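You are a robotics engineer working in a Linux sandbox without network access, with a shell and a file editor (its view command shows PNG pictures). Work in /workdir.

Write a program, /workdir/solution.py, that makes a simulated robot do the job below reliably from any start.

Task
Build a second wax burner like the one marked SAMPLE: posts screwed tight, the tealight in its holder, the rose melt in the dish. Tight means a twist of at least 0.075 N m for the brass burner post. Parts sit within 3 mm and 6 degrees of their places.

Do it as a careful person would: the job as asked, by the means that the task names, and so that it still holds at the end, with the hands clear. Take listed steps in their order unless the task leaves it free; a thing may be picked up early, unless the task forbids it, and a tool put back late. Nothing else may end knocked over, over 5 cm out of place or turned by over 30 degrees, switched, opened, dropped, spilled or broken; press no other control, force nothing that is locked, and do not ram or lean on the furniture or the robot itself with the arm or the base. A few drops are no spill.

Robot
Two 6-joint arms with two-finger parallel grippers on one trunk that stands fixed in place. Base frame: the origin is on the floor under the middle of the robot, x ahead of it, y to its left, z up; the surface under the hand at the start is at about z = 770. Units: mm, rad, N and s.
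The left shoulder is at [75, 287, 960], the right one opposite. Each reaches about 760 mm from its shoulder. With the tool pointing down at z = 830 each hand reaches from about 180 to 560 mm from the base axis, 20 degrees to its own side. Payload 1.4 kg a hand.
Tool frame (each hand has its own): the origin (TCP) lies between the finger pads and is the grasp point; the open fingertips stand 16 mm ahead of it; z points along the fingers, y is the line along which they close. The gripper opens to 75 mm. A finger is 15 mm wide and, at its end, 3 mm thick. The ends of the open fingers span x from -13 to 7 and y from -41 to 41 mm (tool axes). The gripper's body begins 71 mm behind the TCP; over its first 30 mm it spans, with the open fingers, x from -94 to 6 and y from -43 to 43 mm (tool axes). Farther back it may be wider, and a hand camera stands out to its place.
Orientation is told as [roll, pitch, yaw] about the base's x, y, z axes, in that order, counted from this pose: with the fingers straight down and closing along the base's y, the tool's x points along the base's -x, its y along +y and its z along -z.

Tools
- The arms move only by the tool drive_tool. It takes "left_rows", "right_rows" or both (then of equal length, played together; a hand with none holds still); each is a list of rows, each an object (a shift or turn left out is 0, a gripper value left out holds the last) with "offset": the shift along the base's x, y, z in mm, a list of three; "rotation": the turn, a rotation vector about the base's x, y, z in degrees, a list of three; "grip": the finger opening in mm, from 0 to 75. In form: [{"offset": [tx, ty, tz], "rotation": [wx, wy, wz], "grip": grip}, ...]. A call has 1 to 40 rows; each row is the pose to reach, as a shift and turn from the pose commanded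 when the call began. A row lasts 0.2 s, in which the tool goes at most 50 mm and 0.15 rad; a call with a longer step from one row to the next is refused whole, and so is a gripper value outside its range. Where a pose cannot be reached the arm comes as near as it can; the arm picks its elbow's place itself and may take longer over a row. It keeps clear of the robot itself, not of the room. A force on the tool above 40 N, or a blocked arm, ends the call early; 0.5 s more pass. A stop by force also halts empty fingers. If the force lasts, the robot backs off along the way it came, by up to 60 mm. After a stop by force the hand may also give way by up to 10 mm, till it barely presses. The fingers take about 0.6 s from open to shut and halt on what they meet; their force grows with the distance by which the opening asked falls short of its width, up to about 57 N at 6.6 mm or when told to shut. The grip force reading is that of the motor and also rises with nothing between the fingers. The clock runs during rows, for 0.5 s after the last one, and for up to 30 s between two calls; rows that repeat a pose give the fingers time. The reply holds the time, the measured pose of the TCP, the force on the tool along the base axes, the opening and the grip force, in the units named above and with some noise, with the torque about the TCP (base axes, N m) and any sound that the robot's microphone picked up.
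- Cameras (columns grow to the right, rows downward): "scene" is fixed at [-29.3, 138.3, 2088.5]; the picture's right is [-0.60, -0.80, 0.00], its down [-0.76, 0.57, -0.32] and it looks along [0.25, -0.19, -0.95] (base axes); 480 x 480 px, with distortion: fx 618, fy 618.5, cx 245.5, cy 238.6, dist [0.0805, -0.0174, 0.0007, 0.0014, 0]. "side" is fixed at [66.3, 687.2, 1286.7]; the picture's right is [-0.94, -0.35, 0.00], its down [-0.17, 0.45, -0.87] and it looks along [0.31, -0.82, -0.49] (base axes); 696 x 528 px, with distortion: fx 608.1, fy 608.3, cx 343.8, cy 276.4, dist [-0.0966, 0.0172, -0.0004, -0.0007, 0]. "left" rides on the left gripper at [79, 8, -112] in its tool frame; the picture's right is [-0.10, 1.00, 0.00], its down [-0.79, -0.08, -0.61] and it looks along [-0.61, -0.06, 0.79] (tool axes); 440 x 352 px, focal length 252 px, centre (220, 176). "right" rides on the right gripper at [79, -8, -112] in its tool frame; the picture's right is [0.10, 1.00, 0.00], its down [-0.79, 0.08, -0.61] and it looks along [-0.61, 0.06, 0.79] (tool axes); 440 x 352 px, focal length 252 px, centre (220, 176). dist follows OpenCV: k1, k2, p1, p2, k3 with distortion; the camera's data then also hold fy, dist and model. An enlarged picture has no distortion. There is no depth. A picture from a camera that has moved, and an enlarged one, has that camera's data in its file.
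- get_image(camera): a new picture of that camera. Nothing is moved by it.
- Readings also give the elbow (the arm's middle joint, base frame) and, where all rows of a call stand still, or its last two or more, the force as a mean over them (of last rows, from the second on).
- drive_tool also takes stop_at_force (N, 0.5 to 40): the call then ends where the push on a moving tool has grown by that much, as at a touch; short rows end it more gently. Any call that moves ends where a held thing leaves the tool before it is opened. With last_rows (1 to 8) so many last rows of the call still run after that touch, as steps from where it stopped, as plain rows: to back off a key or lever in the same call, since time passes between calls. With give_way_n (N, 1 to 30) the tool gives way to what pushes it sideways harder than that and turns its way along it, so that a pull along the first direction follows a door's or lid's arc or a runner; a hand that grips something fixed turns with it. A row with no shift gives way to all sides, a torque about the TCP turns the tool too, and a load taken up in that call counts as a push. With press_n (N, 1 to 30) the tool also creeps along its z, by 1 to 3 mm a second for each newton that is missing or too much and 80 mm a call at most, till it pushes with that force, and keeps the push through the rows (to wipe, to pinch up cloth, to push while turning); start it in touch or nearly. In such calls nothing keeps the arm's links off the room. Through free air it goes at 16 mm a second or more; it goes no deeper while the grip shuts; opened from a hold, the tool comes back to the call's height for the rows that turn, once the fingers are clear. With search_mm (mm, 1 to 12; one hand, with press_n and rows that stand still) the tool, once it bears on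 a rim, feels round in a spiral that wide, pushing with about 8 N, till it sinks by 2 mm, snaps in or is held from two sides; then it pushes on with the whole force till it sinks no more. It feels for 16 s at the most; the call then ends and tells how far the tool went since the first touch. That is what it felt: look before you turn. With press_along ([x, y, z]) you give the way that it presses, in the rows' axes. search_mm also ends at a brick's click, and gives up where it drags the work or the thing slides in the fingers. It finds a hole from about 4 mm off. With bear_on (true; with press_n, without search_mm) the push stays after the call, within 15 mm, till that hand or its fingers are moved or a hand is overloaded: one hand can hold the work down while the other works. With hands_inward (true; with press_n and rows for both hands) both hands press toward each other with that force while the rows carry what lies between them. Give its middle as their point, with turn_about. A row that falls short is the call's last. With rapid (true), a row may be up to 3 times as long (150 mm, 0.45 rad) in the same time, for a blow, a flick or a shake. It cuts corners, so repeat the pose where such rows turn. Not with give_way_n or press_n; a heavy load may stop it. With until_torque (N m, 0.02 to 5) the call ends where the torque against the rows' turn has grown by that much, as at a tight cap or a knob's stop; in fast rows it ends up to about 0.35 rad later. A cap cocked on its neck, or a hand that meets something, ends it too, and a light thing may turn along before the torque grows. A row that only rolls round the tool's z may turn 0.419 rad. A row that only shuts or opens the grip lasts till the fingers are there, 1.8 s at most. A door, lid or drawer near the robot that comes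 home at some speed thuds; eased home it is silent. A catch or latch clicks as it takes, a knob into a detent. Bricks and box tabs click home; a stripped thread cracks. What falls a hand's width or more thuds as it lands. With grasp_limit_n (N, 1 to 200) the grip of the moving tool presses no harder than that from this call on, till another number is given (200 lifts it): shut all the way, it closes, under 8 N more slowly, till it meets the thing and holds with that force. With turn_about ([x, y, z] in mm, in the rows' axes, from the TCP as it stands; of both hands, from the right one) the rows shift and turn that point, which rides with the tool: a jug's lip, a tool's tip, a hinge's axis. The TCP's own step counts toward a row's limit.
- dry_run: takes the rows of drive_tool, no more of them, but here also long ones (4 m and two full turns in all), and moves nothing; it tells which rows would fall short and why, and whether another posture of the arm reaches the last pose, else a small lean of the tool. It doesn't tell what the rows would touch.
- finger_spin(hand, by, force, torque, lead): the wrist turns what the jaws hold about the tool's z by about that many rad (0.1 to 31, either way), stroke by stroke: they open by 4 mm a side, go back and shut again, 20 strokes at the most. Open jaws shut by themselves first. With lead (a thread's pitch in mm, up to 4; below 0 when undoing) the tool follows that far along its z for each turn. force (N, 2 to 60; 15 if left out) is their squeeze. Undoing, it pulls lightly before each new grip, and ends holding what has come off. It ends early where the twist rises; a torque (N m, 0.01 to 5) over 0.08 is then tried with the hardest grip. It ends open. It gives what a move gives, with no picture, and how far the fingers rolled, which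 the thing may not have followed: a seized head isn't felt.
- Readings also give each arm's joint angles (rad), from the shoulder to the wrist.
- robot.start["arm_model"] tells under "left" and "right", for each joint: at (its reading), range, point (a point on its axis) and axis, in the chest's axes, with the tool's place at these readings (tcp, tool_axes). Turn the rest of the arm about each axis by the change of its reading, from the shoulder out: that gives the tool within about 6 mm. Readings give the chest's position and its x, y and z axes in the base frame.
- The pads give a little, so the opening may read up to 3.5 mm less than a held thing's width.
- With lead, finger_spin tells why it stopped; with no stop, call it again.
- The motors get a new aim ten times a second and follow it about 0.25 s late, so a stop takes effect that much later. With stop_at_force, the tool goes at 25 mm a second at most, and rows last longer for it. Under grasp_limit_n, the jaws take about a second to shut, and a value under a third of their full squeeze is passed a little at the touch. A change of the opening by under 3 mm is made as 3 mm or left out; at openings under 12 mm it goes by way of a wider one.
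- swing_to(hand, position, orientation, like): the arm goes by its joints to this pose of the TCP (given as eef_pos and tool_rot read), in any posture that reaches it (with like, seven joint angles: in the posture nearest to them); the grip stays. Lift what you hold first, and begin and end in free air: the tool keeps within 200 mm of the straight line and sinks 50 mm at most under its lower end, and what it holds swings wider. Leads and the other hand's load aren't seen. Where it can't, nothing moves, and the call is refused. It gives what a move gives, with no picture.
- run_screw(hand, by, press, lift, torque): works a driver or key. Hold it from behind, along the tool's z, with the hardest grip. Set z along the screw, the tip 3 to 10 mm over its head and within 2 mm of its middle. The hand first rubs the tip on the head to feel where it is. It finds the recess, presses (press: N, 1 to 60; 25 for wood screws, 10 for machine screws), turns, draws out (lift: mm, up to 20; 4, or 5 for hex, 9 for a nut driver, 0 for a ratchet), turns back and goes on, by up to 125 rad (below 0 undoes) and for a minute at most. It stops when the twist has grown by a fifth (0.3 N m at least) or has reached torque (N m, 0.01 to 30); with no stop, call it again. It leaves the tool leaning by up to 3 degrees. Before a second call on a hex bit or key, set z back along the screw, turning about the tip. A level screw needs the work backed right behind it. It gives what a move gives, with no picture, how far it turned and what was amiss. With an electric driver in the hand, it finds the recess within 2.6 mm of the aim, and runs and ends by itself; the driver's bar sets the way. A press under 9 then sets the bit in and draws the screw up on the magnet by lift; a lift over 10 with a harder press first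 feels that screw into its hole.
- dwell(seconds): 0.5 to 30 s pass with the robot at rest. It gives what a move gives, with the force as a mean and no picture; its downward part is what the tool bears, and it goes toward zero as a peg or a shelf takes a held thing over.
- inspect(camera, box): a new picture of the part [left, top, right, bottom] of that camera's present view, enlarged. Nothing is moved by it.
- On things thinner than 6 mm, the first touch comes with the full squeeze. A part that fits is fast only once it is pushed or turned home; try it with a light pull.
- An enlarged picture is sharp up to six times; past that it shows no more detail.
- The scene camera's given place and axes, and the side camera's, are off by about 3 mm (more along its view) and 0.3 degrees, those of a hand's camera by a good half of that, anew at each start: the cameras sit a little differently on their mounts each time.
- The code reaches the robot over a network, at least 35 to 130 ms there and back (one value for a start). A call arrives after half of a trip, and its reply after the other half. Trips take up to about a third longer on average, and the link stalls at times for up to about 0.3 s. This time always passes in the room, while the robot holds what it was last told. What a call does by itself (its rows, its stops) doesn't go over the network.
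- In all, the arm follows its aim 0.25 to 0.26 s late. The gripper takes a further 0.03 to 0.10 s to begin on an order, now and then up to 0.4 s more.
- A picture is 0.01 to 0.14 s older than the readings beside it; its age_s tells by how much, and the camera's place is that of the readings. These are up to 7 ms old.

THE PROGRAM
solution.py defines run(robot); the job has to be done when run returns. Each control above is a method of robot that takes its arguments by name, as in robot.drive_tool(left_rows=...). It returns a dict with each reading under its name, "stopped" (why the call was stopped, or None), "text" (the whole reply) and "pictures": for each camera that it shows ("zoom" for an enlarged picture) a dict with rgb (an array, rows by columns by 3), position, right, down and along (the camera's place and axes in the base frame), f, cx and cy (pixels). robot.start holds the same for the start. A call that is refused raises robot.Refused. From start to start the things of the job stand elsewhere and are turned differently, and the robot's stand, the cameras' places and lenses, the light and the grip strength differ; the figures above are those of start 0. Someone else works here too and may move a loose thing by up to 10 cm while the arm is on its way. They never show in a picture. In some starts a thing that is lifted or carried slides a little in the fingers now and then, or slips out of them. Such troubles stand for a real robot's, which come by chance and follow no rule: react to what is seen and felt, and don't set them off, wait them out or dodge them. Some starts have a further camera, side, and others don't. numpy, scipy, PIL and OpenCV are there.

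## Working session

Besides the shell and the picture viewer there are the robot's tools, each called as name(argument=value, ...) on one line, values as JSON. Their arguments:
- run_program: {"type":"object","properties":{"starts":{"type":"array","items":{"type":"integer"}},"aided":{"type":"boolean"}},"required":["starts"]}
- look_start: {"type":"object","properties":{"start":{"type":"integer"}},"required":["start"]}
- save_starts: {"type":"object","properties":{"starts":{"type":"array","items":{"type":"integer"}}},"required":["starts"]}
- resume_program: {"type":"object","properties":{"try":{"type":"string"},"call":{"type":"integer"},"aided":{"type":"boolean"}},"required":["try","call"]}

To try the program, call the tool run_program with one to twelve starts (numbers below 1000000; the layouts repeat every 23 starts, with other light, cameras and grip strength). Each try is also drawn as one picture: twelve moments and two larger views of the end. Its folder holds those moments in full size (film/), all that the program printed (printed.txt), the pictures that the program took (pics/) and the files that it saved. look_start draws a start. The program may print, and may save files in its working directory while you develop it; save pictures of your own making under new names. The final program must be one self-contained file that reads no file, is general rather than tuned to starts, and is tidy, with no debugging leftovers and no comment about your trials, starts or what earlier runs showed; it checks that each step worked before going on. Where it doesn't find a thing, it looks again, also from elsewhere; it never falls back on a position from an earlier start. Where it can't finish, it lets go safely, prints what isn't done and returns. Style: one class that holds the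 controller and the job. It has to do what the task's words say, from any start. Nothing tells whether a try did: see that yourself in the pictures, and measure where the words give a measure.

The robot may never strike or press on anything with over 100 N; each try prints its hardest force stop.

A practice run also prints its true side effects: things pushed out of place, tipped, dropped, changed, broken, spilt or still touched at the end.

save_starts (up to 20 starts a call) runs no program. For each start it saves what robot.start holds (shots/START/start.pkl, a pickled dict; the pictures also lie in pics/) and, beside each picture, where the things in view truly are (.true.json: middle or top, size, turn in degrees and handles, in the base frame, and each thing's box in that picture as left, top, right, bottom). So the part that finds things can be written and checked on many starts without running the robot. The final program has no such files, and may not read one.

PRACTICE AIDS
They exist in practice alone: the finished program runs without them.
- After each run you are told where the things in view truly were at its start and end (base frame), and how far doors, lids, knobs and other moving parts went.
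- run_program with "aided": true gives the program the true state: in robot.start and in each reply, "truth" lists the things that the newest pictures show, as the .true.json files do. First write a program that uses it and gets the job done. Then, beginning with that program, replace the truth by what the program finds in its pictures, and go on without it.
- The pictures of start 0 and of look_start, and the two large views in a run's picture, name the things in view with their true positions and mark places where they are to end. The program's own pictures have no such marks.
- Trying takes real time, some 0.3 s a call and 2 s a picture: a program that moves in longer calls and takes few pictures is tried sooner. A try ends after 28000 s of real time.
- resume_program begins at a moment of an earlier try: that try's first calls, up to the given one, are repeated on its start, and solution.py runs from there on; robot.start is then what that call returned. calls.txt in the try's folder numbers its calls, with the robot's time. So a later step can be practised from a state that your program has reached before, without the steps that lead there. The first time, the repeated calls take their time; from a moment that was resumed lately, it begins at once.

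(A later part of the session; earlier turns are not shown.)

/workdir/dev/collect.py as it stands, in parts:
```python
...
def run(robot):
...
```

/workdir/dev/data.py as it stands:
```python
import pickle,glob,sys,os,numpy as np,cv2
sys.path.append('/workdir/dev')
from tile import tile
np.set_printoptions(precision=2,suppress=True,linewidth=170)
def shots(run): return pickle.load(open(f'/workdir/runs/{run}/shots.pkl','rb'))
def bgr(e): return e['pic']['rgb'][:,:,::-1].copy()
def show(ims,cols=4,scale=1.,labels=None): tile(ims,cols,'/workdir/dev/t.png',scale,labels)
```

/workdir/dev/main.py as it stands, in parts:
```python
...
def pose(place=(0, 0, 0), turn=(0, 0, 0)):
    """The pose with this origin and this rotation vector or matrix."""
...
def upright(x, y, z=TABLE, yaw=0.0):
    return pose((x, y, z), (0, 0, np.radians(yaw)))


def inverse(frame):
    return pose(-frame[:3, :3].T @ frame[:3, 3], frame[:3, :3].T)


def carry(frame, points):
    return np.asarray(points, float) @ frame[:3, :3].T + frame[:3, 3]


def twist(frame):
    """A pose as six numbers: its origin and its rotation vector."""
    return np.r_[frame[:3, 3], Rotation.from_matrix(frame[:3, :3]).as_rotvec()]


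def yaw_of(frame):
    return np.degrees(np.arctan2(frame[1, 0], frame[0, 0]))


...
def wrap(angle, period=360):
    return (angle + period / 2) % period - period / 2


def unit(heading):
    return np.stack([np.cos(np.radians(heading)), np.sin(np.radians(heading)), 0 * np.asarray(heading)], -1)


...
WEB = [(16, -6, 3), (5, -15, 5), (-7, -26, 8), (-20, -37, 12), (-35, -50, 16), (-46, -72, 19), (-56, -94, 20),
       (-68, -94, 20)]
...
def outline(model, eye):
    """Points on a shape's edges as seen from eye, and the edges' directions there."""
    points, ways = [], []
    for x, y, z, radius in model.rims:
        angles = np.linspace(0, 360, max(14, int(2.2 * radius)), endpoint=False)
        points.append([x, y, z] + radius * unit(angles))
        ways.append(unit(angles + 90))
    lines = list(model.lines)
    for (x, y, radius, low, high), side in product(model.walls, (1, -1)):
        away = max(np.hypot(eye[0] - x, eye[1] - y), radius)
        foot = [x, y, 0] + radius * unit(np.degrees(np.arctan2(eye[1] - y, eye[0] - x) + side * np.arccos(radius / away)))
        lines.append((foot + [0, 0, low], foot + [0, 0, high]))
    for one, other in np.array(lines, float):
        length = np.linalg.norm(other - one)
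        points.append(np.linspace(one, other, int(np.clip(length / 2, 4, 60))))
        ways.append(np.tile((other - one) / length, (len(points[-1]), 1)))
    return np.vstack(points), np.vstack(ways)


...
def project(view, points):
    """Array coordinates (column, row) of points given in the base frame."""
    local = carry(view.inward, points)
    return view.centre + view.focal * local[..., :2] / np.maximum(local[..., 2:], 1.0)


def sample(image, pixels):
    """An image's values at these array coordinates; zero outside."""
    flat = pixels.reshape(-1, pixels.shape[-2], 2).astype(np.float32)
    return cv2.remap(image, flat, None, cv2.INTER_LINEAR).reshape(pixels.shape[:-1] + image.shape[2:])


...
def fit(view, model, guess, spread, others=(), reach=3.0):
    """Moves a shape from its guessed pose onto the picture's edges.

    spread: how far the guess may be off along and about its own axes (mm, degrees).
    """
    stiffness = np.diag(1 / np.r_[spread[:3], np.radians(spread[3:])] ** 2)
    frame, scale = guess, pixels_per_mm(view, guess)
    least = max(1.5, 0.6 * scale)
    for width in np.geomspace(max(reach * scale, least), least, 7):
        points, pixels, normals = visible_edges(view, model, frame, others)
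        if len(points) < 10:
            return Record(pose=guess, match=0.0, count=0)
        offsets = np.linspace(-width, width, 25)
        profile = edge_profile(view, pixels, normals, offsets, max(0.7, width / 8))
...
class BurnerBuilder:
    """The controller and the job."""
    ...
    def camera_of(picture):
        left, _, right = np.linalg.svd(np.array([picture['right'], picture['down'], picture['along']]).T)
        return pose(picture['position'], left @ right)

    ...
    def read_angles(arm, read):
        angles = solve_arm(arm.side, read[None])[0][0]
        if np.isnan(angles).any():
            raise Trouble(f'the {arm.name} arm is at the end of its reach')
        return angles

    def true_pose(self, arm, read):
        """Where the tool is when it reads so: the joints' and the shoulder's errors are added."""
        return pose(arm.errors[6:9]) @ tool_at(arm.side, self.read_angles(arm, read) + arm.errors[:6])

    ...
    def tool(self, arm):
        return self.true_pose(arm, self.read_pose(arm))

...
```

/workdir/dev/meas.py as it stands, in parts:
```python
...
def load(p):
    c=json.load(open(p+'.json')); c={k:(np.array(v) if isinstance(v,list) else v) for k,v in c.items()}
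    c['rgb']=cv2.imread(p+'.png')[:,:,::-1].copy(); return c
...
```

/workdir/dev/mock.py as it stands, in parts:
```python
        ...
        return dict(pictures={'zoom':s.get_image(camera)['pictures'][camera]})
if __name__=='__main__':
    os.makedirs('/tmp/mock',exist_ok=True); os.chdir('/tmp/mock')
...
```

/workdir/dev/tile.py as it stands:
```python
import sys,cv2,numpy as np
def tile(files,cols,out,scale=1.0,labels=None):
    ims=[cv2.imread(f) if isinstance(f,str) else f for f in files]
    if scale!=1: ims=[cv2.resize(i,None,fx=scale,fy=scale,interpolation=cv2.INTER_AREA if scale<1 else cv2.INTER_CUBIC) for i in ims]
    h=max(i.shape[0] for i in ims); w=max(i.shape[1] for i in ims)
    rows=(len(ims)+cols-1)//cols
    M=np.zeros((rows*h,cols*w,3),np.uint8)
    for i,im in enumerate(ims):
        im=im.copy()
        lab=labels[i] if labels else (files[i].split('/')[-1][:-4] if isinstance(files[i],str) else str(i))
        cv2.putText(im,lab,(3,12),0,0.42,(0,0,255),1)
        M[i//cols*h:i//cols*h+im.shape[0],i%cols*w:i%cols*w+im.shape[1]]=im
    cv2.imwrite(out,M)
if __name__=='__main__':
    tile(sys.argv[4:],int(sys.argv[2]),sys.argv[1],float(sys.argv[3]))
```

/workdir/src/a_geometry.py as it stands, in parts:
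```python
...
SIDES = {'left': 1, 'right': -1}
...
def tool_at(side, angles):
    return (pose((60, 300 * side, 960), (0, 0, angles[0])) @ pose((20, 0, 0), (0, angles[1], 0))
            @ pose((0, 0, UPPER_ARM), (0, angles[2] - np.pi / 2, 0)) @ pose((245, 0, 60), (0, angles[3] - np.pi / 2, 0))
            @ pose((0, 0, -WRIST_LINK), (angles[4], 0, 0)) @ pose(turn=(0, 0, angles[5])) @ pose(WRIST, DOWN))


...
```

View /workdir/dev/t.png

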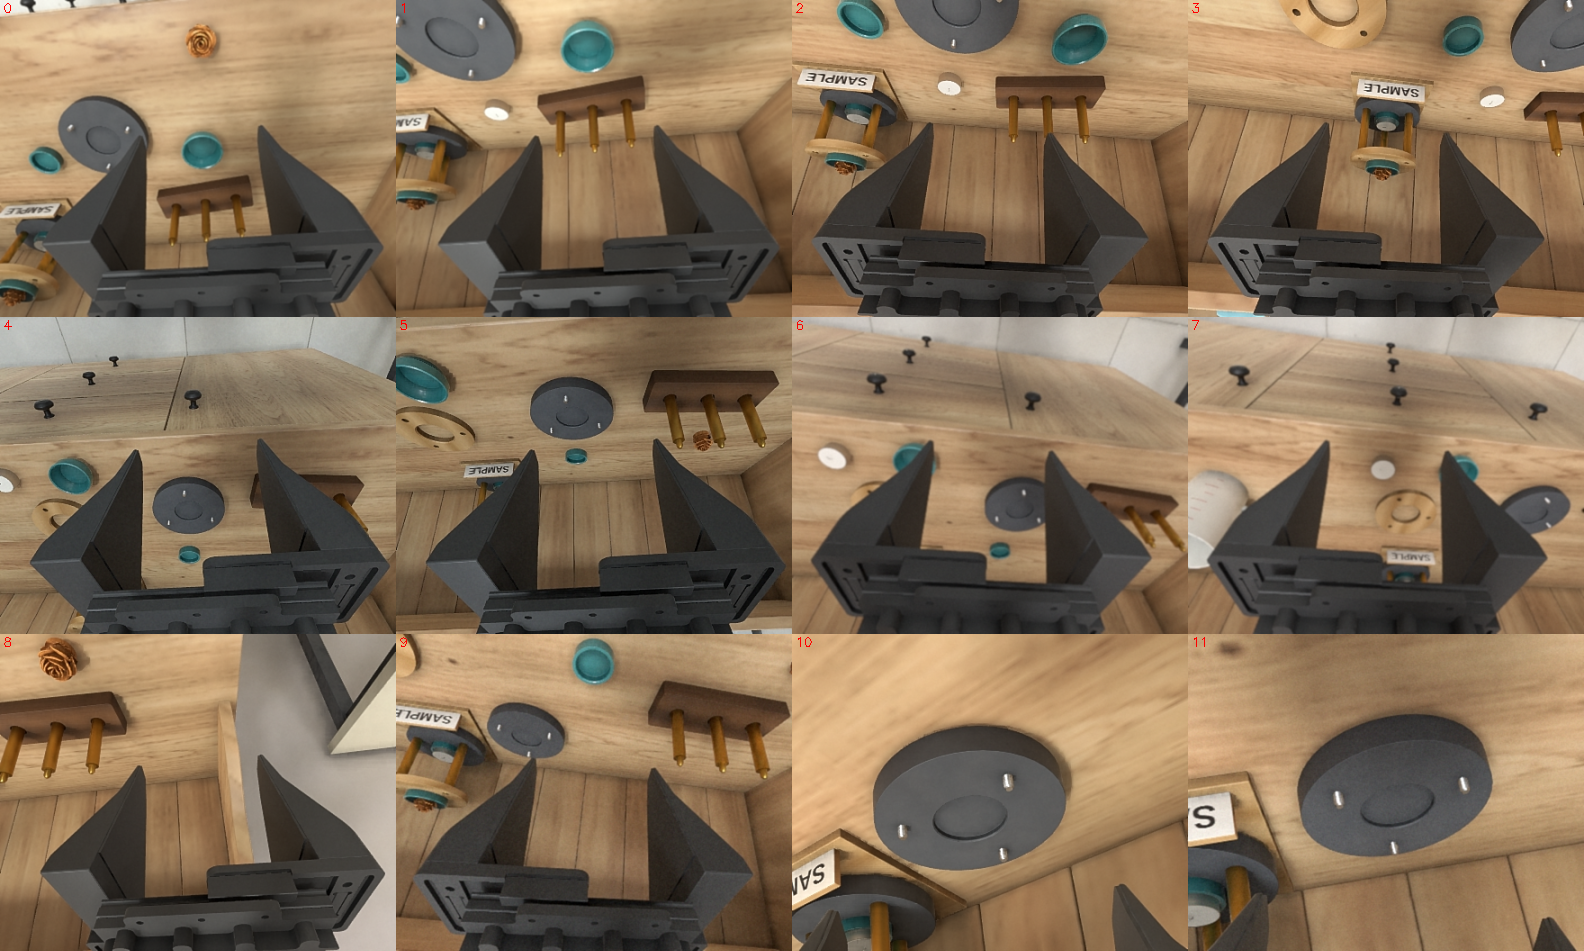

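```bash
cd /workdir; cat > src/b_vision.py <<'E'

# ---------------------------------------------------------------- the parts

def shape(radius, height, rims=(), walls=(), lines=(), solids=(), paint=(), around=()):
    """What a thing looks like, in its own frame.

    rims: circles (x, y, z, r); walls: upright cylinders (x, y, r, low, high); lines: pairs of points;
    solids: tubes (x, y, inner r, r, low, high) that hide what is behind them;
    paint: pairs of a tone and points that have it; around: points that lack the first tone.
    """
    return Record(radius=radius, height=height, rims=list(rims), walls=list(walls), lines=list(lines),
                  solids=list(solids), paint=list(paint), around=np.array(around, float))


def circle(radius, z, count=12, x=0.0, y=0.0):
    return [x, y, z] + radius * unit(np.linspace(0, 360, count, endpoint=False))


def circles(*rings):
    return np.vstack([circle(*ring) for ring in rings])


# Mean and spread of (brightness, red over green, green over blue), as logarithms relative to the counter's wood.
TONES = {
    'slate': ((-0.7, -0.27, -0.35), (0.4, 0.12, 0.15)),
}
STUDS = circle(46, 0, 3)[:, :2]
SHAPES = {
    'base': shape(64, 29, rims=[(0, 0, 19, 64), (0, 0, 1, 64), (0, 0, 20, 25.6)],
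                  walls=[(x, y, 3, 21.5, 28) for x, y in STUDS],
                  solids=[(0, 0, 26, 64, 1, 19)] + [(x, y, 0, 3, 20, 28.5) for x, y in STUDS],
                  paint=[('slate', circles((58, 20), (58, 4), (36, 20, 8), (14, 16, 4)))], around=circle(82, 10)),
    'stud': shape(3, 29, walls=[(0, 0, 3, 21.5, 28)], rims=[(0, 0, 29, 2.6)], solids=[(0, 0, 0, 3, 20, 28.5)]),
}
MARKS = {'base': 'stud', 'ring': 'hole'}


def outline(model, eye):
    """Points on a shape's edges as seen from eye, and the edges' directions there."""
    points, ways = [], []
    for x, y, z, radius in model.rims:
        count = max(14, int(1.6 * radius))
        points.append(circle(radius, z, count, x, y))
        ways.append(np.cross([0, 0, 1], circle(1, 0, count)))
    lines = list(model.lines)
    for (x, y, radius, low, high), side in product(model.walls, (1, -1)):
        away = max(np.hypot(eye[0] - x, eye[1] - y), radius)
        foot = [x, y, 0] + radius * unit(np.degrees(np.arctan2(eye[1] - y, eye[0] - x) + side * np.arccos(radius / away)))
        lines.append((foot + [0, 0, low], foot + [0, 0, high]))
    for one, other in np.array(lines, float):
        length = np.linalg.norm(other - one)
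        points.append(np.linspace(one, other, int(np.clip(length / 2.5, 5, 40))))
        ways.append(np.tile((other - one) / length, (len(points[-1]), 1)))
    return np.vstack(points), np.vstack(ways)


def hidden(points, eye, things):
    """Which points lie behind one of the things, each a shape and its pose."""
    result = np.zeros(points.shape[:-1], bool)
    for model, frame in things:
        local = carry(inverse(frame), points)
        ray = carry(inverse(frame), eye) - local
        rise = np.where(np.abs(ray[..., 2]) < 1e-6, 1e-6, ray[..., 2])
        for x, y, inner, outer, low, high in model.solids:
            ends = np.sort([(low + 0.15 - local[..., 2]) / rise, (high - 0.15 - local[..., 2]) / rise], 0).clip(0, 1)
            start, way = local[..., :2] - [x, y], ray[..., :2]
            nearest = np.clip(-np.sum(start * way, -1) / np.sum(way * way, -1), *ends)
            spans = np.linalg.norm(start + np.stack([*ends, nearest])[..., None] * way, axis=-1)
            result |= (ends[1] > ends[0]) & (spans[2] < outer - 0.15) & (spans[:2].max(0) > inner + 0.15)
    return result


# ---------------------------------------------------------------- pictures

def project(view, points):
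    """Array coordinates (column, row) of points given in the base frame."""
    local = carry(view.inward, points)
    return view.centre + view.focal * local[..., :2] / np.maximum(local[..., 2:], 1.0)


def sample(image, pixels):
    """An image's values at these array coordinates; zero outside."""
    flat = pixels.reshape(-1, pixels.shape[-2], 2).astype(np.float32)
    return cv2.remap(image, flat, None, cv2.INTER_LINEAR).reshape(pixels.shape[:-1] + image.shape[2:])


def make_view(picture, camera, tool, opening):
    """A picture with its camera's pose, its tones, and the pixels that the fingers leave free."""
    colours = cv2.GaussianBlur(picture['rgb'].astype(np.float32) / 255, (0, 0), 0.7)
    view = Record(lab=cv2.cvtColor(colours, cv2.COLOR_RGB2LAB), camera=camera, inward=inverse(camera),
                  focal=picture['f'], centre=np.array([picture['cx'], picture['cy']]) - 0.5,
                  free=np.zeros(colours.shape[:2], np.float32))
    view.free[2:-2, 2:-2] = 1
    pieces = [[(x, side * (opening / 2 + out), z + 1.5) for z, back, thick in pair for x in (8, back - 2)
               for out in (-1.5, thick + 3)] for side in (1, -1) for pair in zip(WEB, WEB[1:])]
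    for piece in pieces + [list(product((8, -94), (-55, 55), (-54, -90)))]:
        cv2.fillConvexPoly(view.free, cv2.convexHull(project(view, carry(tool, piece)).astype(np.int32)), 0)
    view.logs = np.log(colours + 0.03) @ np.float32([[0.3, 1, 0], [0.5, -1, 1], [0.2, 0, -1]])
    return view


def wood_tone(view):
    logs = view.logs[view.free > 0]
    woody = (logs[:, 1] > 0.08) & (logs[:, 2] > 0.08)
    return np.median(logs[woody] if woody.any() else logs, 0)


def toned(view, tone):
    """How much each pixel has this tone, from 0 to 1."""
    mean, spread = np.float32(TONES[tone])
    return view.free / (1 + (np.sum(((view.logs - view.wood - mean) / spread) ** 2, -1) / 3.5) ** 3)


def pixels_per_mm(view, frame):
    return view.focal / max(carry(view.inward, frame[:3, 3])[2], 50)


def edge_normals(view, points, ways):
    pixels = project(view, points)
    along = project(view, points + 0.1 * ways) - pixels
    return pixels, along[..., ::-1] * [1, -1] / (np.linalg.norm(along, axis=-1, keepdims=True) + 1e-9)


def paint_scores(view, model, frame, shifts):
    """For each shift of a shape, how well the picture's tones bear it out, from 0 to 1."""
    def mean_at(image, points):
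        return sample(image, project(view, carry(frame, points) + shifts[:, None])).mean(1)

    images = [toned(view, tone) for tone, _ in model.paint]
    score = np.mean([mean_at(image, points) for image, (_, points) in zip(images, model.paint)], 0)
    return score * (1 - mean_at(images[0], model.around)) ** 2 if len(model.around) else score


def edge_scores(view, model, frame, shifts, slack, others=()):
    """For each shift of a shape, how well the picture's edges bear it out, from 0 to 1."""
    eye = view.camera[:3, 3]
    points, ways = outline(model, carry(inverse(frame), eye))
    points, ways = carry(frame, points), ways @ frame[:3, :3].T
    shown = ~hidden(points, eye, [(model, frame)])
    points = points[shown] + shifts[:, None]
    pixels, normals = edge_normals(view, points, ways[shown])
    blur = max(0.6, slack * pixels_per_mm(view, frame))
    soft = cv2.GaussianBlur(view.lab, (0, 0), blur)
    strength = np.linalg.norm(sample(soft, pixels + blur * normals) - sample(soft, pixels - blur * normals), axis=-1)
    shown = (sample(view.free, pixels) > 0.99) & ~hidden(points, eye, others)
    return np.mean(np.where(shown, strength / (strength + 8), 0.12), 1)


def grid(half_x, half_y, step):
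    xs, ys = (step * np.arange(-round(half / step), round(half / step) + 1) for half in (half_x, half_y))
    return np.array([(x, y, 0) for x in xs for y in ys], float)


def peaks(shifts, scores, apart, count):
    """The indices of the best scores whose shifts lie so far apart."""
    scores, result = scores.copy(), []
    while len(result) < count and scores.max() > 0:
        result.append(np.argmax(scores))
        scores[np.linalg.norm(shifts - shifts[result[-1]], axis=1) < apart] = 0
    return result


def turn_to_marks(view, kind, frame, others=()):
    """The pose turned so that the part's three studs or holes lie where the picture shows them."""
    scores = edge_scores(view, SHAPES[MARKS[kind]], frame, circle(46, 0, 360) @ frame[:3, :3].T, 0.5, others)
    return frame @ upright(0, 0, 0, wrap(np.argmax(scores.reshape(3, 120).sum(0)), 120))


def fit(view, model, guess, spread, others=(), reach=2.5):
    """Moves a shape from its guessed pose onto the picture's edges.

    spread: how far the guess may be off along and about its own axes (mm, degrees).
    Gives the pose, the share of the edge points in view that match, and the share that is in view.
    """
    stiffness = np.diag(1 / np.r_[spread[:3], np.radians(spread[3:])] ** 2)
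    frame, scale, eye = guess, pixels_per_mm(view, guess), view.camera[:3, 3]
    least = max(1.5, 0.6 * scale)
    for width in np.geomspace(max(reach * scale, least), least, 6):
        points, ways = outline(model, carry(inverse(frame), eye))
        world = carry(frame, points)
        pixels, normals = edge_normals(view, world, ways @ frame[:3, :3].T)
        facing = ~hidden(world, eye, [(model, frame)])
        shown = facing & (sample(view.free, pixels) > 0.99) & ~hidden(world, eye, others)
        if shown.sum() < 10:
            return Record(pose=guess, match=0.0, shown=0.0)
        points, normals = points[shown], normals[shown]
        found, trust = seek_edges(view, pixels[shown], normals, width)
        for noise in np.maximum(width / np.array([2, 3, 5, 7]), least / 5):
            nudged = [frame] + [frame @ pose(step[:3], step[3:]) for step in 1e-4 * np.eye(6)]
            misses = np.array([np.sum((project(view, carry(one, points)) - found) * normals, 1) for one in nudged])
            slopes, miss = (misses[1:] - misses[0]) / 1e-4, misses[0]
            weighed = slopes * trust / (noise ** 2 + miss ** 2) / 4
            step = np.linalg.solve(weighed @ slopes.T + stiffness, -weighed @ miss - stiffness @ twist(inverse(guess) @ frame))
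            frame = frame @ pose(step[:3], step[3:])
    return Record(pose=frame, match=np.mean(trust * (np.abs(miss) < 0.45 * least)), shown=shown.sum() / facing.sum())


def seek_edges(view, pixels, normals, width):
    """For each point the best edge within so many pixels along its normal, and how far to trust it."""
    offsets, blur = np.linspace(-width, width, 25), max(0.7, width / 8)
    spots = pixels[:, None] + normals[:, None] * offsets[:, None]
    across, along = blur * normals[:, None], normals[:, None, ::-1] * [blur, -blur]
    change = sum(side * sample(view.lab, spots + side * across + step * along) for side in (1, -1) for step in (-1.5, 0, 1.5))
    profile = np.linalg.norm(change, axis=2) / 3
    middle = profile[:, 1:-1]
    merit = (middle >= profile[:, :-2]) * (middle > profile[:, 2:]) * middle / (middle + 8)
    best = np.argmax(merit * np.exp(-0.7 * (offsets[1:-1] / width) ** 2), 1)
    before, peak, after = (profile[np.arange(len(best)), best + i] for i in range(3))
    shift = offsets[best + 1] + width / 24 * ((before - after) / np.minimum(before - 2 * peak + after, -1e-6)).clip(-1, 1)
    return pixels + normals * shift[:, None], np.clip(peak / 5, 0, 1) ** 2 * (merit.max(1) > 0)

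E
dev/mk; cat >> dev/data.py <<'E'
import main as M
from main import *
def start_of(run): return int(run.split('start')[1])
def view_of(e,errors=None):
    arm=Record(**vars(e['arm']))
    if errors is not None: arm.errors=errors
    j=BurnerBuilder.__new__(BurnerBuilder)
    read=j.camera_of(e['pic'])@inverse(arm.mount); tool=j.true_pose(arm,read)
    v=make_view(e['pic'],tool@arm.mount@pose(arm.errors[9:12],arm.errors[12:15]),tool,arm.opening); v.tool=tool; v.angles=j.read_angles(arm,read); v.wood=wood_tone(v); v.rgb=e['pic']['rgb']
    return v
NAMES={'base':'slate burner base','ring':'wooden burner ring','dish':'melting dish','holder':'tealight holder','tealight':'tealight','rose':'wax rose melt','post':'brass burner post','block':'post block','sample':'sample wax burner'}
def truths(L):
    out={}
    for e in L:
        for t in e['truth'] or []:
            for k,n in NAMES.items():
                if t['name']==n: out.setdefault(k,{})[tuple(t['centre'])]=upright(*t['centre'][:2],t['foot_top_z'][0],t['yaw']+(90 if k=='base' or k=='ring' else 0))
    return {k:list(v.values()) for k,v in out.items()}
def draw(v,things,z=2,mask=True):
    im=cv2.resize(v.rgb[:,:,::-1],None,fx=z,fy=z,interpolation=cv2.INTER_CUBIC); eye=v.camera[:3,3]
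    for m,f in things:
        P=carry(f,outline(m,carry(inverse(f),eye))[0]); P=P[~hidden(P,eye,things)]
        for u in (project(v,P)+.5)*z-.5: cv2.circle(im,(int(round(u[0])),int(round(u[1]))),1 if z>1 else 0,(0,255,0),-1)
    if mask: cv2.drawContours(im,cv2.findContours(cv2.resize(v.free.astype(np.uint8),None,fx=z,fy=z),cv2.RETR_LIST,cv2.CHAIN_APPROX_NONE)[0],-1,(255,255,0),1)
    return im
RUNS=sorted(os.path.basename(p) for p in glob.glob('/workdir/runs/014_*'))
E
cat > dev/t1.py <<'E'
from data import *
import time
out=[];ims=[]
for r in RUNS:
    L=shots(r); B=truths(L)['base'][0]; ms=[]
    for i,e in enumerate(L):
        if e['tag']!='cal': continue
        v=view_of(e); m=SHAPES['base']; g=upright(*B[:2,3])
        sh=grid(60,60,3); g=pose(sh[paint_scores(v,m,g,sh).argmax()])@g
        ray=(g[:3,3]-v.camera[:3,3])/np.linalg.norm(g[:3,3]-v.camera[:3,3])
        best=None
        for d in (-24,-12,0,12,24):
            sh=grid(8,8,1.5)+ray*d; sc=edge_scores(v,m,g,sh,1.)
            if best is None or sc.max()>best[0]: best=(sc.max(),pose(sh[sc.argmax()])@g)
        f=fit(v,shape(64,29,rims=m.rims,solids=m.solids[:1]),best[1],(15,15,15,4,4,.1),reach=5)
        f=fit(v,m,turn_to_marks(v,'base',f.pose),(5,5,5,2,2,2),reach=1.5)
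        ms.append(f.match); out.append(dict(run=r,i=i,hand=e['cam'],q=v.angles,seen=v.inward@f.pose,match=f.match,shown=f.shown,B=B,mount=e['arm'].mount,yaw=wrap(yaw_of(f.pose)-yaw_of(B),120)))
        if i in (8,26): ims.append(draw(v,[(m,f.pose)]))
    print(r,np.array(ms),np.array([o['yaw'] for o in out[-28:]]).round(0))
pickle.dump(out,open('/workdir/dev/seen.pkl','wb')); show([ims[i] for i in (0,5,7,9)],2,.9)
E
cd dev; time python3 t1.py
```

```text
611 solution.py
014_start101 [0.73 0.7  0.71 0.7  0.72 0.69 0.55 0.79 0.76 0.77 0.75 0.76 0.69 0.75 0.8  0.77 0.74 0.74 0.74 0.78 0.74 0.81 0.56 0.57 0.74 0.78 0.6  0.54] [-0. -1.  1. -1.  1.  1. -1. -0. -1. -1. -1. -0. -1. -1. -1. -0. -0. -0.  0. -1. -1. -1. -1. -1. -1. -1. -0. -1.]
014_start102 [0.7  0.72 0.71 0.61 0.67 0.64 0.74 0.71 0.75 0.73 0.66 0.74 0.72 0.8  0.75 0.78 0.77 0.71 0.76 0.74 0.79 0.81 0.8  0.78 0.88 0.81 0.82 0.57] [ 0.  0.  0. -0.  1.  1. -0.  1.  0.  0. -1. -0. -0. -0.  0.  1.  0.  2. -0.  0.  0.  0.  0.  0.  0.  0. -0.  1.]
014_start105 [0.79 0.77 0.75 0.75 0.72 0.78 0.78 0.76 0.81 0.76 0.77 0.69 0.75 0.73 0.66 0.69 0.7  0.67 0.64 0.65 0.57 0.6  0.65 0.62 0.62 0.65 0.65 0.65] [-2. -2. -2. -1. -1. -2. -2. -2. -2. -2. -2. -2. -2. -1. -3. -2. -2. -2. -2. -2. -2. -2. -1. -2. -2. -1. -1. -2.]
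014_start106 [0.73 0.73 0.75 0.73 0.75 0.74 0.74 0.74 0.76 0.72 0.74 0.73 0.7  0.71 0.67 0.7  0.63 0.62 0.65 0.64 0.65 0.66 0.73 0.73 0.69 0.69 0.74 0.72] [-0. -0. -0. -0. -0. -0. -0. -0. -0. -0. -0.  0.  0. -0.  1.  0. -1. -0. -1. -0.  0.  0. -1. -1. -1. -0. -1. -1.]
014_start115 [0.78 0.81 0.78 0.73 0.7  0.77 0.78 0.74 0.81 0.57 0.78 0.8  0.77 0.77 0.65 0.74 0.72 0.86 0.83 0.68 0.71 0.69 0.82 0.78 0.79 0.79 0.72 0.68] [ 3.  3.  4.  3.  5.  4.  4.  4.  3.  3.  4.  3.  3.  3. -1.  0. -1. -1. -0. -3. -0.  1. -1. -1. -1. -1. -1. -1.]
014_start120 [0.76 0.83 0.76 0.71 0.73 0.75 0.54 0.77 0.79 0.79 0.78 0.72 0.78 0.53 0.65 0.76 0.7  0.68 0.68 0.7  0.56 0.8  0.78 0.74 0.73 0.69 0.74 0.57] [-2. -2. -2. -2. -2. -2. -1. -2. -2. -2. -2. -2. -2. -1.  1.  2.  2.  3. -1.  2.  1.  2.  1.  1.  1.  1.  2.  1.]
real	0m15.216s
user	0m15.198s
sys	0m0.267s
```

View /workdir/dev/t.png

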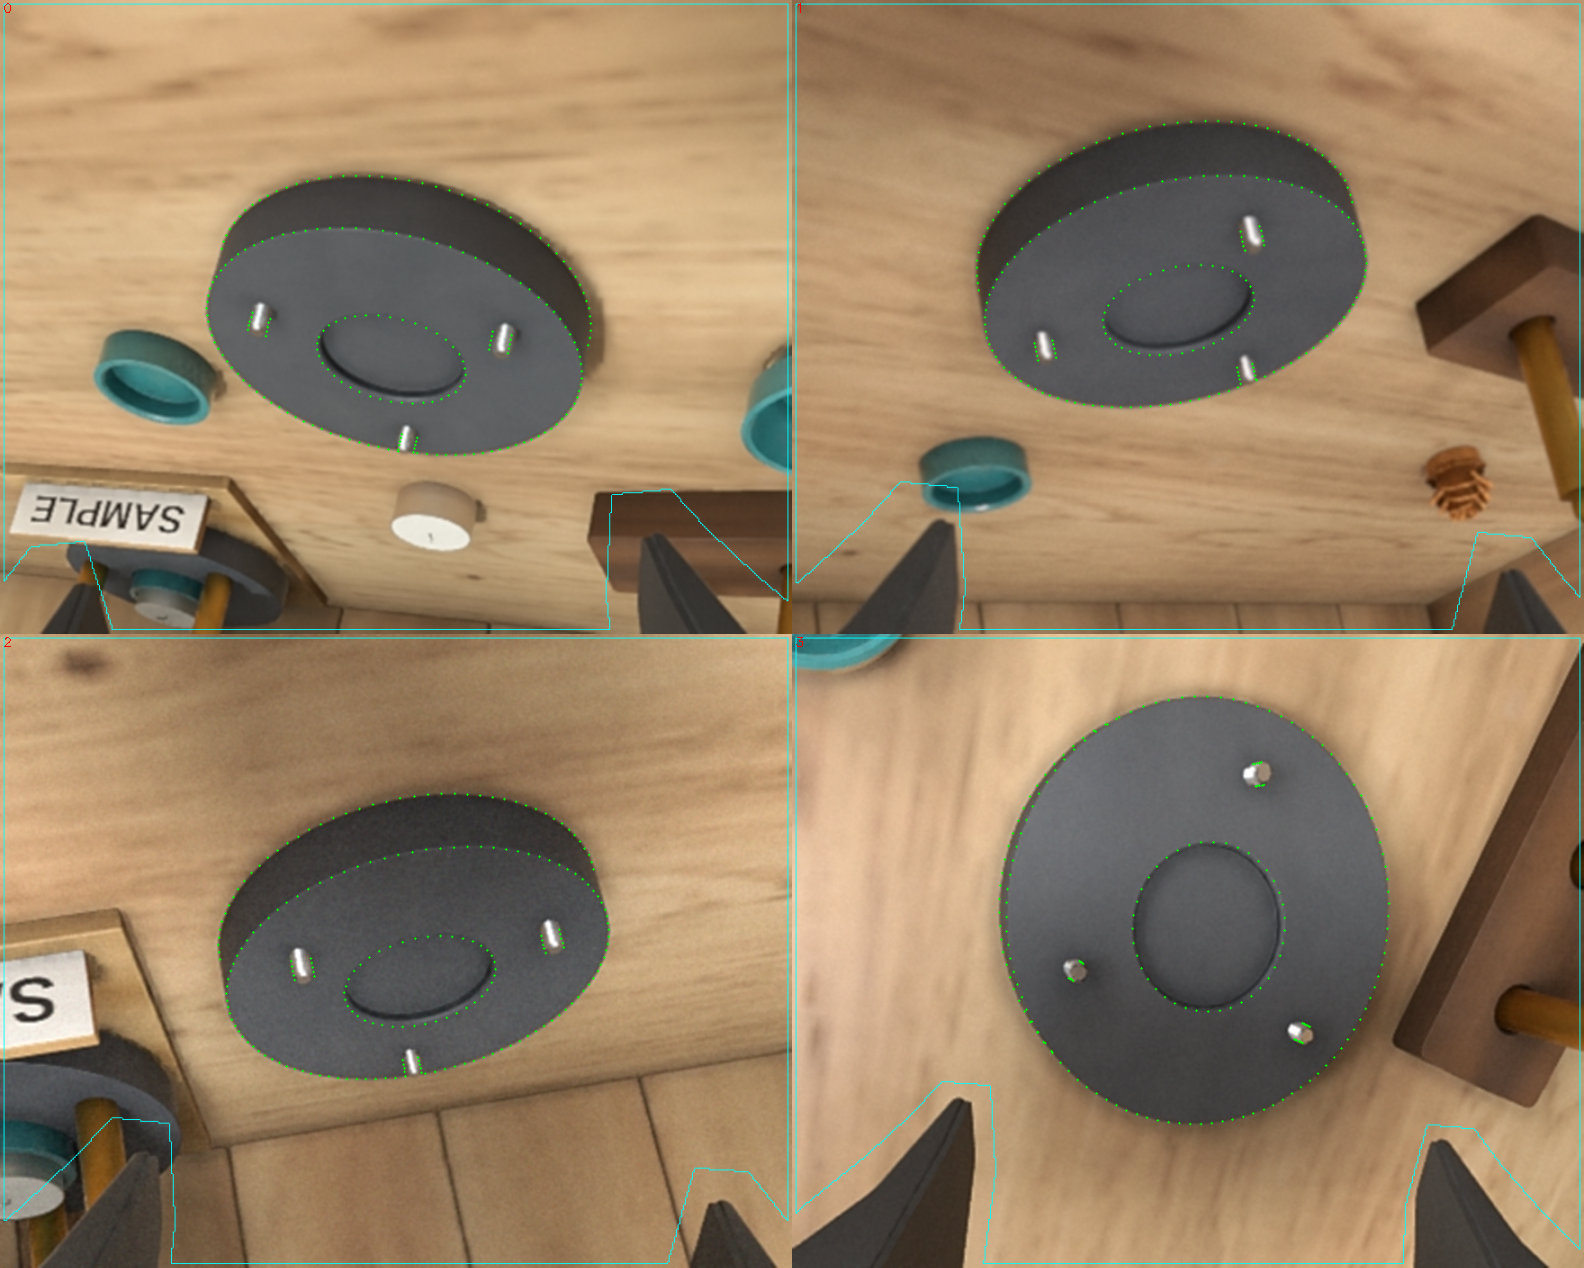

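```bash
cd /workdir/dev; cat > dims.py <<'E'
from data import *
def refine(model,items,spread,free,rounds=3,others=None):
    """items: [view,pose]; free: list of ('rims',i,col); joint linear solve with poses marginalised"""
    for it in range(rounds):
        A=np.zeros((len(free),)*2); b=np.zeros(len(free)); ms=[]
        for item in items:
            v=item[0]; oth=item[2] if len(item)>2 else ()
            f=fit(v,model,item[1],spread,oth,reach=1.2); F=f.pose; ms.append(f.match); eye=v.camera[:3,3]; le=carry(inverse(F),eye)
            P,W=outline(model,le); world=carry(F,P); px,n=edge_normals(v,world,W@F[:3,:3].T)
            ok=~hidden(world,eye,[(model,F),*oth])&(sample(v.free,px)>.99); sc=pixels_per_mm(v,F)
            if ok.sum()<10: continue
            found,trust=seek_edges(v,px[ok],n[ok],max(2,.9*sc)); res=lambda P,F:np.sum((project(v,carry(F,P[ok]))-found)*n[ok],1)/sc
            r=res(P,F); J=[(res(P,F@pose(s[:3],s[3:]))-r)/1e-4 for s in 1e-4*np.eye(6)]
            for grp,idx,col in free:
                L=getattr(model,grp); old=list(L)
                for i in np.atleast_1d(idx): t=list(L[i]); t[col]+=1e-4; L[i]=tuple(t)
                P2=outline(model,le)[0]; L[:]=old; J.append((res(P2,F)-r)/1e-4 if len(P2)==len(P) else 0*r)
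            J=np.array(J); w=trust/(.2**2+r**2)/4; H=(J*w)@J.T; g=(J*w)@r
            H[:6,:6]+=np.diag(1/np.r_[spread[:3],np.radians(spread[3:])]**2); K=np.linalg.solve(H[:6,:6],H[:6,6:])
            A+=H[6:,6:]-H[6:,:6]@K; b+=g[6:]-K.T@g[:6]
        d=-np.linalg.solve(A+np.eye(len(free))*2,b)*1.3
        for (grp,idx,col),x in zip(free,d):
            L=getattr(model,grp)
            for i in np.atleast_1d(idx): t=list(L[i]); t[col]+=x; L[i]=tuple(t)
        print('match %.3f'%np.mean(ms),np.array([getattr(model,g)[np.atleast_1d(i)[0]][c] for g,i,c in free]))
if __name__=='__main__':
    S=pickle.load(open('seen.pkl','rb')); items=[]; cache={}
    for s in S[::2]:
        L=cache.setdefault(s['run'],None) or shots(s['run']); cache[s['run']]=L
        v=view_of(L[s['i']]); items.append([v,v.camera@s['seen']])
    m=SHAPES['base']; m.solids[0]=(0,0,26,63.7,1.5,18.8)
    refine(m,items,(5,5,5,2,2,2),[('rims',1,2),('rims',1,3),('rims',2,2),('rims',2,3),('walls',[0,1,2],2)],5)
E
python3 dims.py
cat > t2.py <<'E'
from data import *
S=pickle.load(open('seen.pkl','rb'))
def grav(q):
    r2=264*np.sin(q[1]); f=np.pi/2-q[1]-q[2]; r3=245*np.cos(f)-60*np.sin(f); r4=np.cos(f-q[3])
    return np.array([0,(r2*2.7+r3*1.8+r4*150)/1000,(r3*1.8+r4*150)/1000,r4,np.sin(q[4]),0])
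D=np.radians(1)
PR=np.r_[[3*D]*6,[8]*3,[2,2,2],[.25*D]*3,[1*D]*6]
def solve(G,idx,pr=PR,mean=np.zeros(21)):
    sd=SIDES[G[0]['hand']]
    def res(x):
        y=mean.copy(); y[idx]+=x[:-1]*pr[idx]; R=[]
        for c in G:
            T=pose(y[6:9])@tool_at(sd,c['q']+y[:6]+y[15:]*grav(c['q']))@c['mount']@pose(y[9:12],y[12:15])@c['seen']
            t=twist(inverse(c['B'])@T); t[5]=np.radians(wrap(np.degrees(t[5]),120))-x[-1]*.5*D
            E=inverse(c['B'])@T; t[3:5]=[-E[1,2],E[0,2]]
            R.append(t/[.5,.5,.5,.2*D,.2*D,.5*D])
        return np.r_[np.ravel(R),x]
    r=least_squares(res,np.zeros(len(idx)+1),loss='soft_l1'); y=mean.copy(); y[idx]+=r.x[:-1]*pr[idx]
    return r.fun[:-len(idx)-1].reshape(-1,6)*[.5,.5,.5,.2,.2,.5],y,r.cost
if __name__=='__main__':
  for name,idx in (('off+cam',[*range(6),*range(9,15)]),('+shoulder',list(range(15))),('+sag',[*range(6),*range(9,15),16,17,18,19]),('all',[*range(15),16,17,18,19])):
    Rs=[];Y=[];C=[]
    for r in RUNS:
        for h in SIDES:
            R,y,c=solve([s for s in S if s['run']==r and s['hand']==h],idx); Rs.append(R); Y.append(y/np.r_[[D]*6,[1]*6,[D]*9]); C.append(c)
    R=np.vstack(Rs); print(name,'rms',R.std(0),'cost',np.round(C))
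    if name in('+shoulder',): print(np.array(Y)[:,:15].round(1))
    if name=='all': print(np.mean(Y,0),'\n',np.std(Y,0))
E
python3 t2.py
```

```text
match 0.723 [ 1.41 63.92 19.51 25.56  2.92]
match 0.758 [ 1.46 63.92 19.34 25.56  2.88]
match 0.766 [ 1.47 63.92 19.23 25.55  2.87]
match 0.764 [ 1.47 63.92 19.11 25.52  2.85]
match 0.765 [ 1.47 63.92 18.91 25.44  2.84]
off+cam rms [0.67 0.74 1.02 1.09 1.58 0.53] cost [ 73. 263.  39.  87.  25.  66.   9.  17. 101.  51. 157. 146.]
+shoulder rms [0.53 0.58 0.68 1.07 1.62 0.54] cost [ 70. 217.  28.  84.  24.  31.   5.  14.  96.  34. 131. 124.]
[[  0.6   0.6  -0.1   0.3  -0.4   0.1  -3.6  -1.    2.9  -1.2  -1.5  -1.4   0.2  -0.1  -0. ]
 [  0.2  -0.    0.6  -3.4  -1.3   1.  -12.8   2.6   4.3   0.   -1.4  -2.6  -0.2  -0.   -0. ]
 [  0.3   0.5   0.2   1.6   1.   -0.7   3.4  -0.5   1.2   0.9   1.4  -1.5   0.1   0.1   0. ]
 [ -0.4   0.5   0.1   0.6   0.8  -0.1   2.6  -0.8  -0.1   0.6  -1.4   4.4  -0.   -0.1  -0.1]
 [  0.7   0.5   0.3  -0.3  -0.7   1.4  -1.5  -1.4   4.1   0.2  -1.2   2.9  -0.1   0.   -0. ]
 [ -0.7   0.4   0.6  -2.3   1.    2.9 -11.3  -0.7   4.5  -0.4  -1.4   0.4   0.   -0.1  -0.1]
 [  0.3   0.8  -0.3   1.8   1.5  -1.3   2.4  -4.6   5.5  -0.   -0.9  -0.7   0.2   0.    0. ]
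 [  0.2  -0.1   0.6   0.1  -1.4   1.2   2.2   3.8  -0.2   0.1  -0.1  -2.5   0.2   0.1   0. ]
 [  1.    0.6   0.6  -0.1  -1.9  -4.1   2.3   0.1   3.1  -0.1   0.9  -5.5   0.   -0.    0. ]
 [ -1.    0.6   0.4   0.9   0.1   1.7   1.7   3.8   1.4   1.8   1.8  -2.1  -0.1   0.1  -0. ]
 [  0.5   0.4   0.8  -2.1   1.    1.4 -10.7  -2.2   7.4  -0.4  -0.2  -2.3   0.    0.1   0.1]
 [ -0.8   0.5   0.1  -1.2   0.9  -1.   -7.5   0.5   1.1  -0.3   2.1  -3.2   0.2  -0.1  -0. ]]
+sag rms [0.57 0.57 0.67 1.07 1.57 0.53] cost [ 68. 224.  30.  85.  23.  39.   8.  14.  95.  36. 138. 128.]
all rms [0.53 0.55 0.67 1.07 1.61 0.53] cost [ 67. 215.  27.  82.  23.  29.   5.  14.  94.  33. 130. 123.]
[ 0.06  0.19  0.18 -0.21  0.04  0.24 -2.34  0.07  1.68  0.07 -0.01 -1.39  0.04 -0.   -0.01  0.    0.23  0.04  0.24  0.    0.  ] 
 [0.62 0.4  0.24 1.53 1.11 1.77 5.63 2.59 2.41 0.77 1.02 1.96 0.11 0.06 0.04 0.   0.21 0.17 0.21 0.21 0.  ]
```

```bash
cd /workdir; python3 - <<'E'
p='src/b_vision.py'; s=open(p).read()
s=s.replace("rims=[(0, 0, 19, 64), (0, 0, 1, 64), (0, 0, 20, 25.6)]","rims=[(0, 0, 19, 64), (0, 0, 1.5, 64), (0, 0, 19.4, 25.6)]").replace("[(0, 0, 26, 64, 1, 19)]","[(0, 0, 26, 64, 1.5, 19)]").replace("(x, y, 3, 21.5, 28)","(x, y, 2.85, 21.5, 28)")
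s=s.replace("""    return Record(pose=frame, match=np.mean(trust * (np.abs(miss) < 0.45 * least)), shown=shown.sum() / facing.sum())""",
"""    return Record(pose=frame, match=np.mean(trust * (np.abs(miss) < 0.45 * least)), shown=shown.sum() / facing.sum(),
                  doubt=np.linalg.inv(weighed @ slopes.T + 1e-3 * stiffness))""")
open(p,'w').write(s)
E
dev/mk; cd dev; cat > t3.py <<'E'
from t2 import *
out=[]
for r in RUNS:
    L=shots(r)
    for h in SIDES:
        G=[s for s in S if s['run']==r and s['hand']==h]; R,y,c=solve([s for s in G if s['match']>.62],list(range(15)))
        for s in G:
            v=view_of(L[s['i']],y[:15]); f=fit(v,SHAPES['base'],s['B'],(3,3,3,1,1,2),reach=2)
            s['seen']=v.inward@f.pose; s['match']=f.match; s['doubt']=f.doubt; out.append(s)
    print(np.array([s['match'] for s in out[-28:]]).min(),np.array([np.sqrt(np.diag(s['doubt']))/[1,1,1,D,D,D] for s in out[-28:]]).max(0))
pickle.dump(out,open('seen2.pkl','wb'))
E
python3 t3.py; cat > t4.py <<'E'
from t2 import grav,D
from data import *
S=pickle.load(open('seen2.pkl','rb'))
PR=np.r_[[1*D]*3,[2.5*D]*3,[8]*3,[2,2,2.5],[.25*D]*3,[.5*D]*6,[.5]*3,[2*D]*3]
SG=np.array([.4,.4,.4,.12*D,.12*D,.3*D])
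def fk(sd,q,y,mode):
    o=y[:6]+y[15:21]*grav(q); T=tool_at(sd,q+o)
    if mode=='pivot': T[:3,3]=tool_at(sd,q+o*[1,1,1,0,0,0])[:3,3]
    for k in range(3):
        if y[21+k]: d=np.zeros(6); d[3+k]=o[3+k]; T[:3,3]-=y[21+k]*(tool_at(sd,q+d)-tool_at(sd,q))[:3,3]
    return pose(y[6:9])@T@pose(turn=y[24:27])
def solve(G,idx,mode):
    sd=SIDES[G[0]['hand']]; Wt=[np.linalg.cholesky(np.linalg.inv(c['doubt']+np.diag(SG**2))).T for c in G]
    def res(x,raw=False):
        y=np.zeros(27); y[idx]+=x[:-3]*PR[idx]; R=[]
        for c,w in zip(G,Wt):
            E=inverse(c['B']@upright(x[-3]*.4,x[-2]*.4,0,x[-1]*.4))@fk(sd,c['q'],y,mode)@c['mount']@pose(y[9:12],y[12:15])@c['seen']
            t=twist(E); R.append(t if raw else w@t)
        return np.array(R) if raw else np.r_[np.ravel(R),x]
    r=least_squares(res,np.zeros(len(idx)+3),loss='soft_l1'); y=np.zeros(27); y[idx]+=r.x[:-3]*PR[idx]
    return res(r.x,True)/[1,1,1,D,D,D],y,r.cost
if __name__=='__main__':
  B=[*range(6),*range(9,15)]
  for name,idx,mode in (('off',B,''),('shoulder',B+[6,7,8],''),('pivot',B,'pivot'),('pivot+sh',B+[6,7,8],'pivot'),('sh+sag',B+[6,7,8,16,17,18,19],''),('share',B+[21,22,23],''),('toolrot',B+[24,25,26],'')):
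    Rs=[];Y=[];C=[]
    for r in RUNS:
        for h in SIDES:
            R,y,c=solve([s for s in S if s['run']==r and s['hand']==h],idx,mode); Rs.append(R); Y.append(y/np.r_[[D]*6,[1]*6,[D]*9,1,1,1,D,D,D]); C.append(c)
    R=np.vstack(Rs); print(name,'rms',R.std(0),'cost',np.round(C),round(sum(C)))
    if name in('shoulder',): print(np.array(Y)[:,:15].round(1))
E
python3 t4.py
```

```text
612 solution.py
0.7415317 [0.29 0.28 0.27 0.24 0.24 0.46]
0.69570637 [0.28 0.27 0.27 0.26 0.28 0.63]
0.6366367 [0.29 0.3  0.27 0.15 0.14 0.59]
0.6863894 [0.29 0.18 0.24 0.11 0.11 0.72]
0.7204845 [0.27 0.29 0.28 0.27 0.25 0.5 ]
0.7103382 [0.3  0.27 0.27 0.25 0.23 0.49]
off rms [0.55 0.58 0.48 0.14 0.16 0.49] cost [35. 61. 42. 36. 32. 61. 13. 21. 41. 44. 69. 48.] 502
shoulder rms [0.53 0.55 0.39 0.13 0.16 0.49] cost [32. 29. 35. 33. 31. 41.  7. 16. 36. 33. 46. 34.] 372
[[  0.5   0.5  -0.    0.3  -0.4   0.1  -2.5   0.    2.3  -1.1  -1.6  -0.9   0.2  -0.1  -0. ]
 [  0.3   0.1   0.2  -3.2  -1.3   1.  -13.8   1.5   2.8   0.2  -2.   -1.3  -0.2  -0.   -0. ]
 [  0.3   0.5   0.    1.8   1.   -0.7   4.   -0.2   0.1   1.2   1.2  -1.4   0.    0.   -0. ]
 [ -0.4   0.5   0.2   0.4   0.8   0.1   2.5  -0.9   0.9  -0.   -1.9   5.   -0.1   0.    0. ]
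 [  0.6   0.5   0.2  -0.1  -0.6   1.5  -1.   -1.    3.8   0.3  -1.9   3.4  -0.2   0.   -0. ]
 [ -0.6   0.5   0.3  -2.1   0.9   2.7 -10.6  -0.7   4.3  -0.4  -1.3   0.2   0.   -0.1  -0.1]
 [  0.3   0.7  -0.2   1.9   1.5  -1.2   3.3  -4.8   4.3  -0.1  -0.9  -0.6   0.2   0.    0. ]
 [  0.2   0.1   0.3   0.4  -1.4   1.1   2.6   3.7   0.1   0.1  -0.4  -2.6   0.1   0.1   0. ]
 [  0.8   0.5   0.6  -0.   -1.9  -4.2   3.4   0.8   2.3   0.3   0.6  -5.3  -0.   -0.1  -0. ]
 [ -0.9   0.6   0.5   1.    0.1   1.8   2.2   3.7   0.9   1.6   1.7  -2.   -0.1   0.1  -0. ]
 [  0.3   0.4   0.8  -2.2   1.    1.4 -10.5  -1.1   7.   -0.3  -0.4  -1.8   0.    0.    0. ]
 [ -0.7   0.5   0.1  -1.2   0.9  -1.   -7.2   0.1   0.5  -0.2   2.2  -2.9   0.2  -0.1  -0. ]]
pivot rms [0.68 0.73 1.   0.15 0.13 0.49] cost [46. 80. 44. 58. 41. 71.  9. 41. 98. 44. 45. 64.] 642
pivot+sh rms [0.65 0.71 0.91 0.14 0.12 0.49] cost [38. 63. 39. 56. 36. 51.  9. 30. 95. 37. 38. 56.] 547
sh+sag rms [0.52 0.53 0.38 0.12 0.14 0.49] cost [31. 22. 35. 31. 30. 40.  7. 16. 35. 32. 44. 33.] 354
share rms [0.54 0.59 0.5  0.11 0.11 0.49] cost [33. 53. 36. 31. 31. 47.  8. 20. 35. 43. 46. 41.] 425
toolrot rms [0.55 0.58 0.48 0.14 0.16 0.49] cost [35. 60. 42. 36. 32. 61. 10. 21. 40. 44. 69. 48.] 497
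```

```bash
cd /workdir/dev; cat > t5.py <<'E'
from t4 import *
B=[*range(6),*range(9,15),6,7,8]; rows=[]; CAL={}
for r in RUNS:
    L=shots(r)
    for h in SIDES:
        G=[s for s in S if s['run']==r and s['hand']==h]; R,y,c=solve(G,B,''); CAL[r,h]=y[:15]
        E=[e for e in L if e['cam']==h and e['tag']=='survey']; arm=E[0]['arm']
        # fingers are the same in all pictures: take the brightest value, then the tip of the dark region
        g=np.max([e['pic']['rgb'][...,0] for e in E],0).astype(np.float32); g=cv2.resize(g,None,fx=8,fy=8,interpolation=cv2.INTER_CUBIC)
        tips=[]
        for sd in (-1,1):
            Q=carry(inverse(arm.mount),[5,sd*38.5,15]); u=(np.array([220,176])+E[0]['pic']['f']*Q[:2]/Q[2])*8; a=(u-[110,110]).astype(int); w=g[a[1]:a[1]+260,a[0]:a[0]+220]
            d=w<(np.percentile(w,5)+np.percentile(w,70))/2; yy,xx=np.nonzero(d); top=yy.min(); tips.append((a+[xx[yy<top+10].mean()+.5,top])/8)
        rows.append((arm.mount,y,np.array(tips),E[0]['pic']['f']))
pickle.dump(CAL,open('cal14.pkl','wb'))
for use in (0,1):
    def res(x):
        R=[]
        for m,y,t,f in rows:
            Q=carry(inverse(m@pose(y[9:12]*use,y[12:15]*use)),[[x[0],-x[1],x[2]],[x[0],x[1],x[2]]]); u=np.array([220,176])+f*Q[:,:2]/Q[:,2:]; e=(u-t)*Q[:,2:]/f
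            R.append([e[:,0].mean(),e[:,1].mean(),(e[1,0]-e[0,0])*2])
        return np.array(R)
    r=least_squares(lambda x:np.r_[res(x).ravel(),(x-[5,38.5,15])*.01],[5,38.5,15]); print(use,r.x,res(r.x).std(0)); 
print(res(r.x).T); print([r[3] for r in rows], np.array([r[0][:3,3] for r in rows]).T)
E
python3 t5.py
```

```text
0 [17.54 33.03 -5.  ] [2.68 1.12 3.03]
1 [ 7.82 38.68 13.06] [2.17 1.47 1.78]
[[-1.26  6.93  1.21  0.35 -1.83 -0.43 -1.07 -0.24  0.5  -0.25  0.15  1.69]
 [-0.69  2.11 -0.9   0.59  1.81 -0.97  2.77 -0.66  0.55 -1.2  -0.18 -2.43]
 [ 1.41  2.05  0.61 -2.21  0.5   0.71 -0.6  -2.39 -0.91 -1.35  3.82 -1.59]]
[251.6, 251.6, 251.6, 251.6, 251.6, 251.6, 251.6, 251.6, 251.6, 251.6, 251.6, 251.6] [[  77.93   78.01   79.16   79.8    79.6    78.58   79.76   79.27   80.55   79.34   77.4    78.89]
 [   8.57   -7.9     6.2    -7.91    9.12   -7.13    7.33   -7.23    8.     -6.77    7.29   -8.95]
 [-111.49 -113.63 -111.32 -113.74 -111.6  -113.61 -111.87 -113.3  -111.25 -113.78 -111.5  -113.69]]
```

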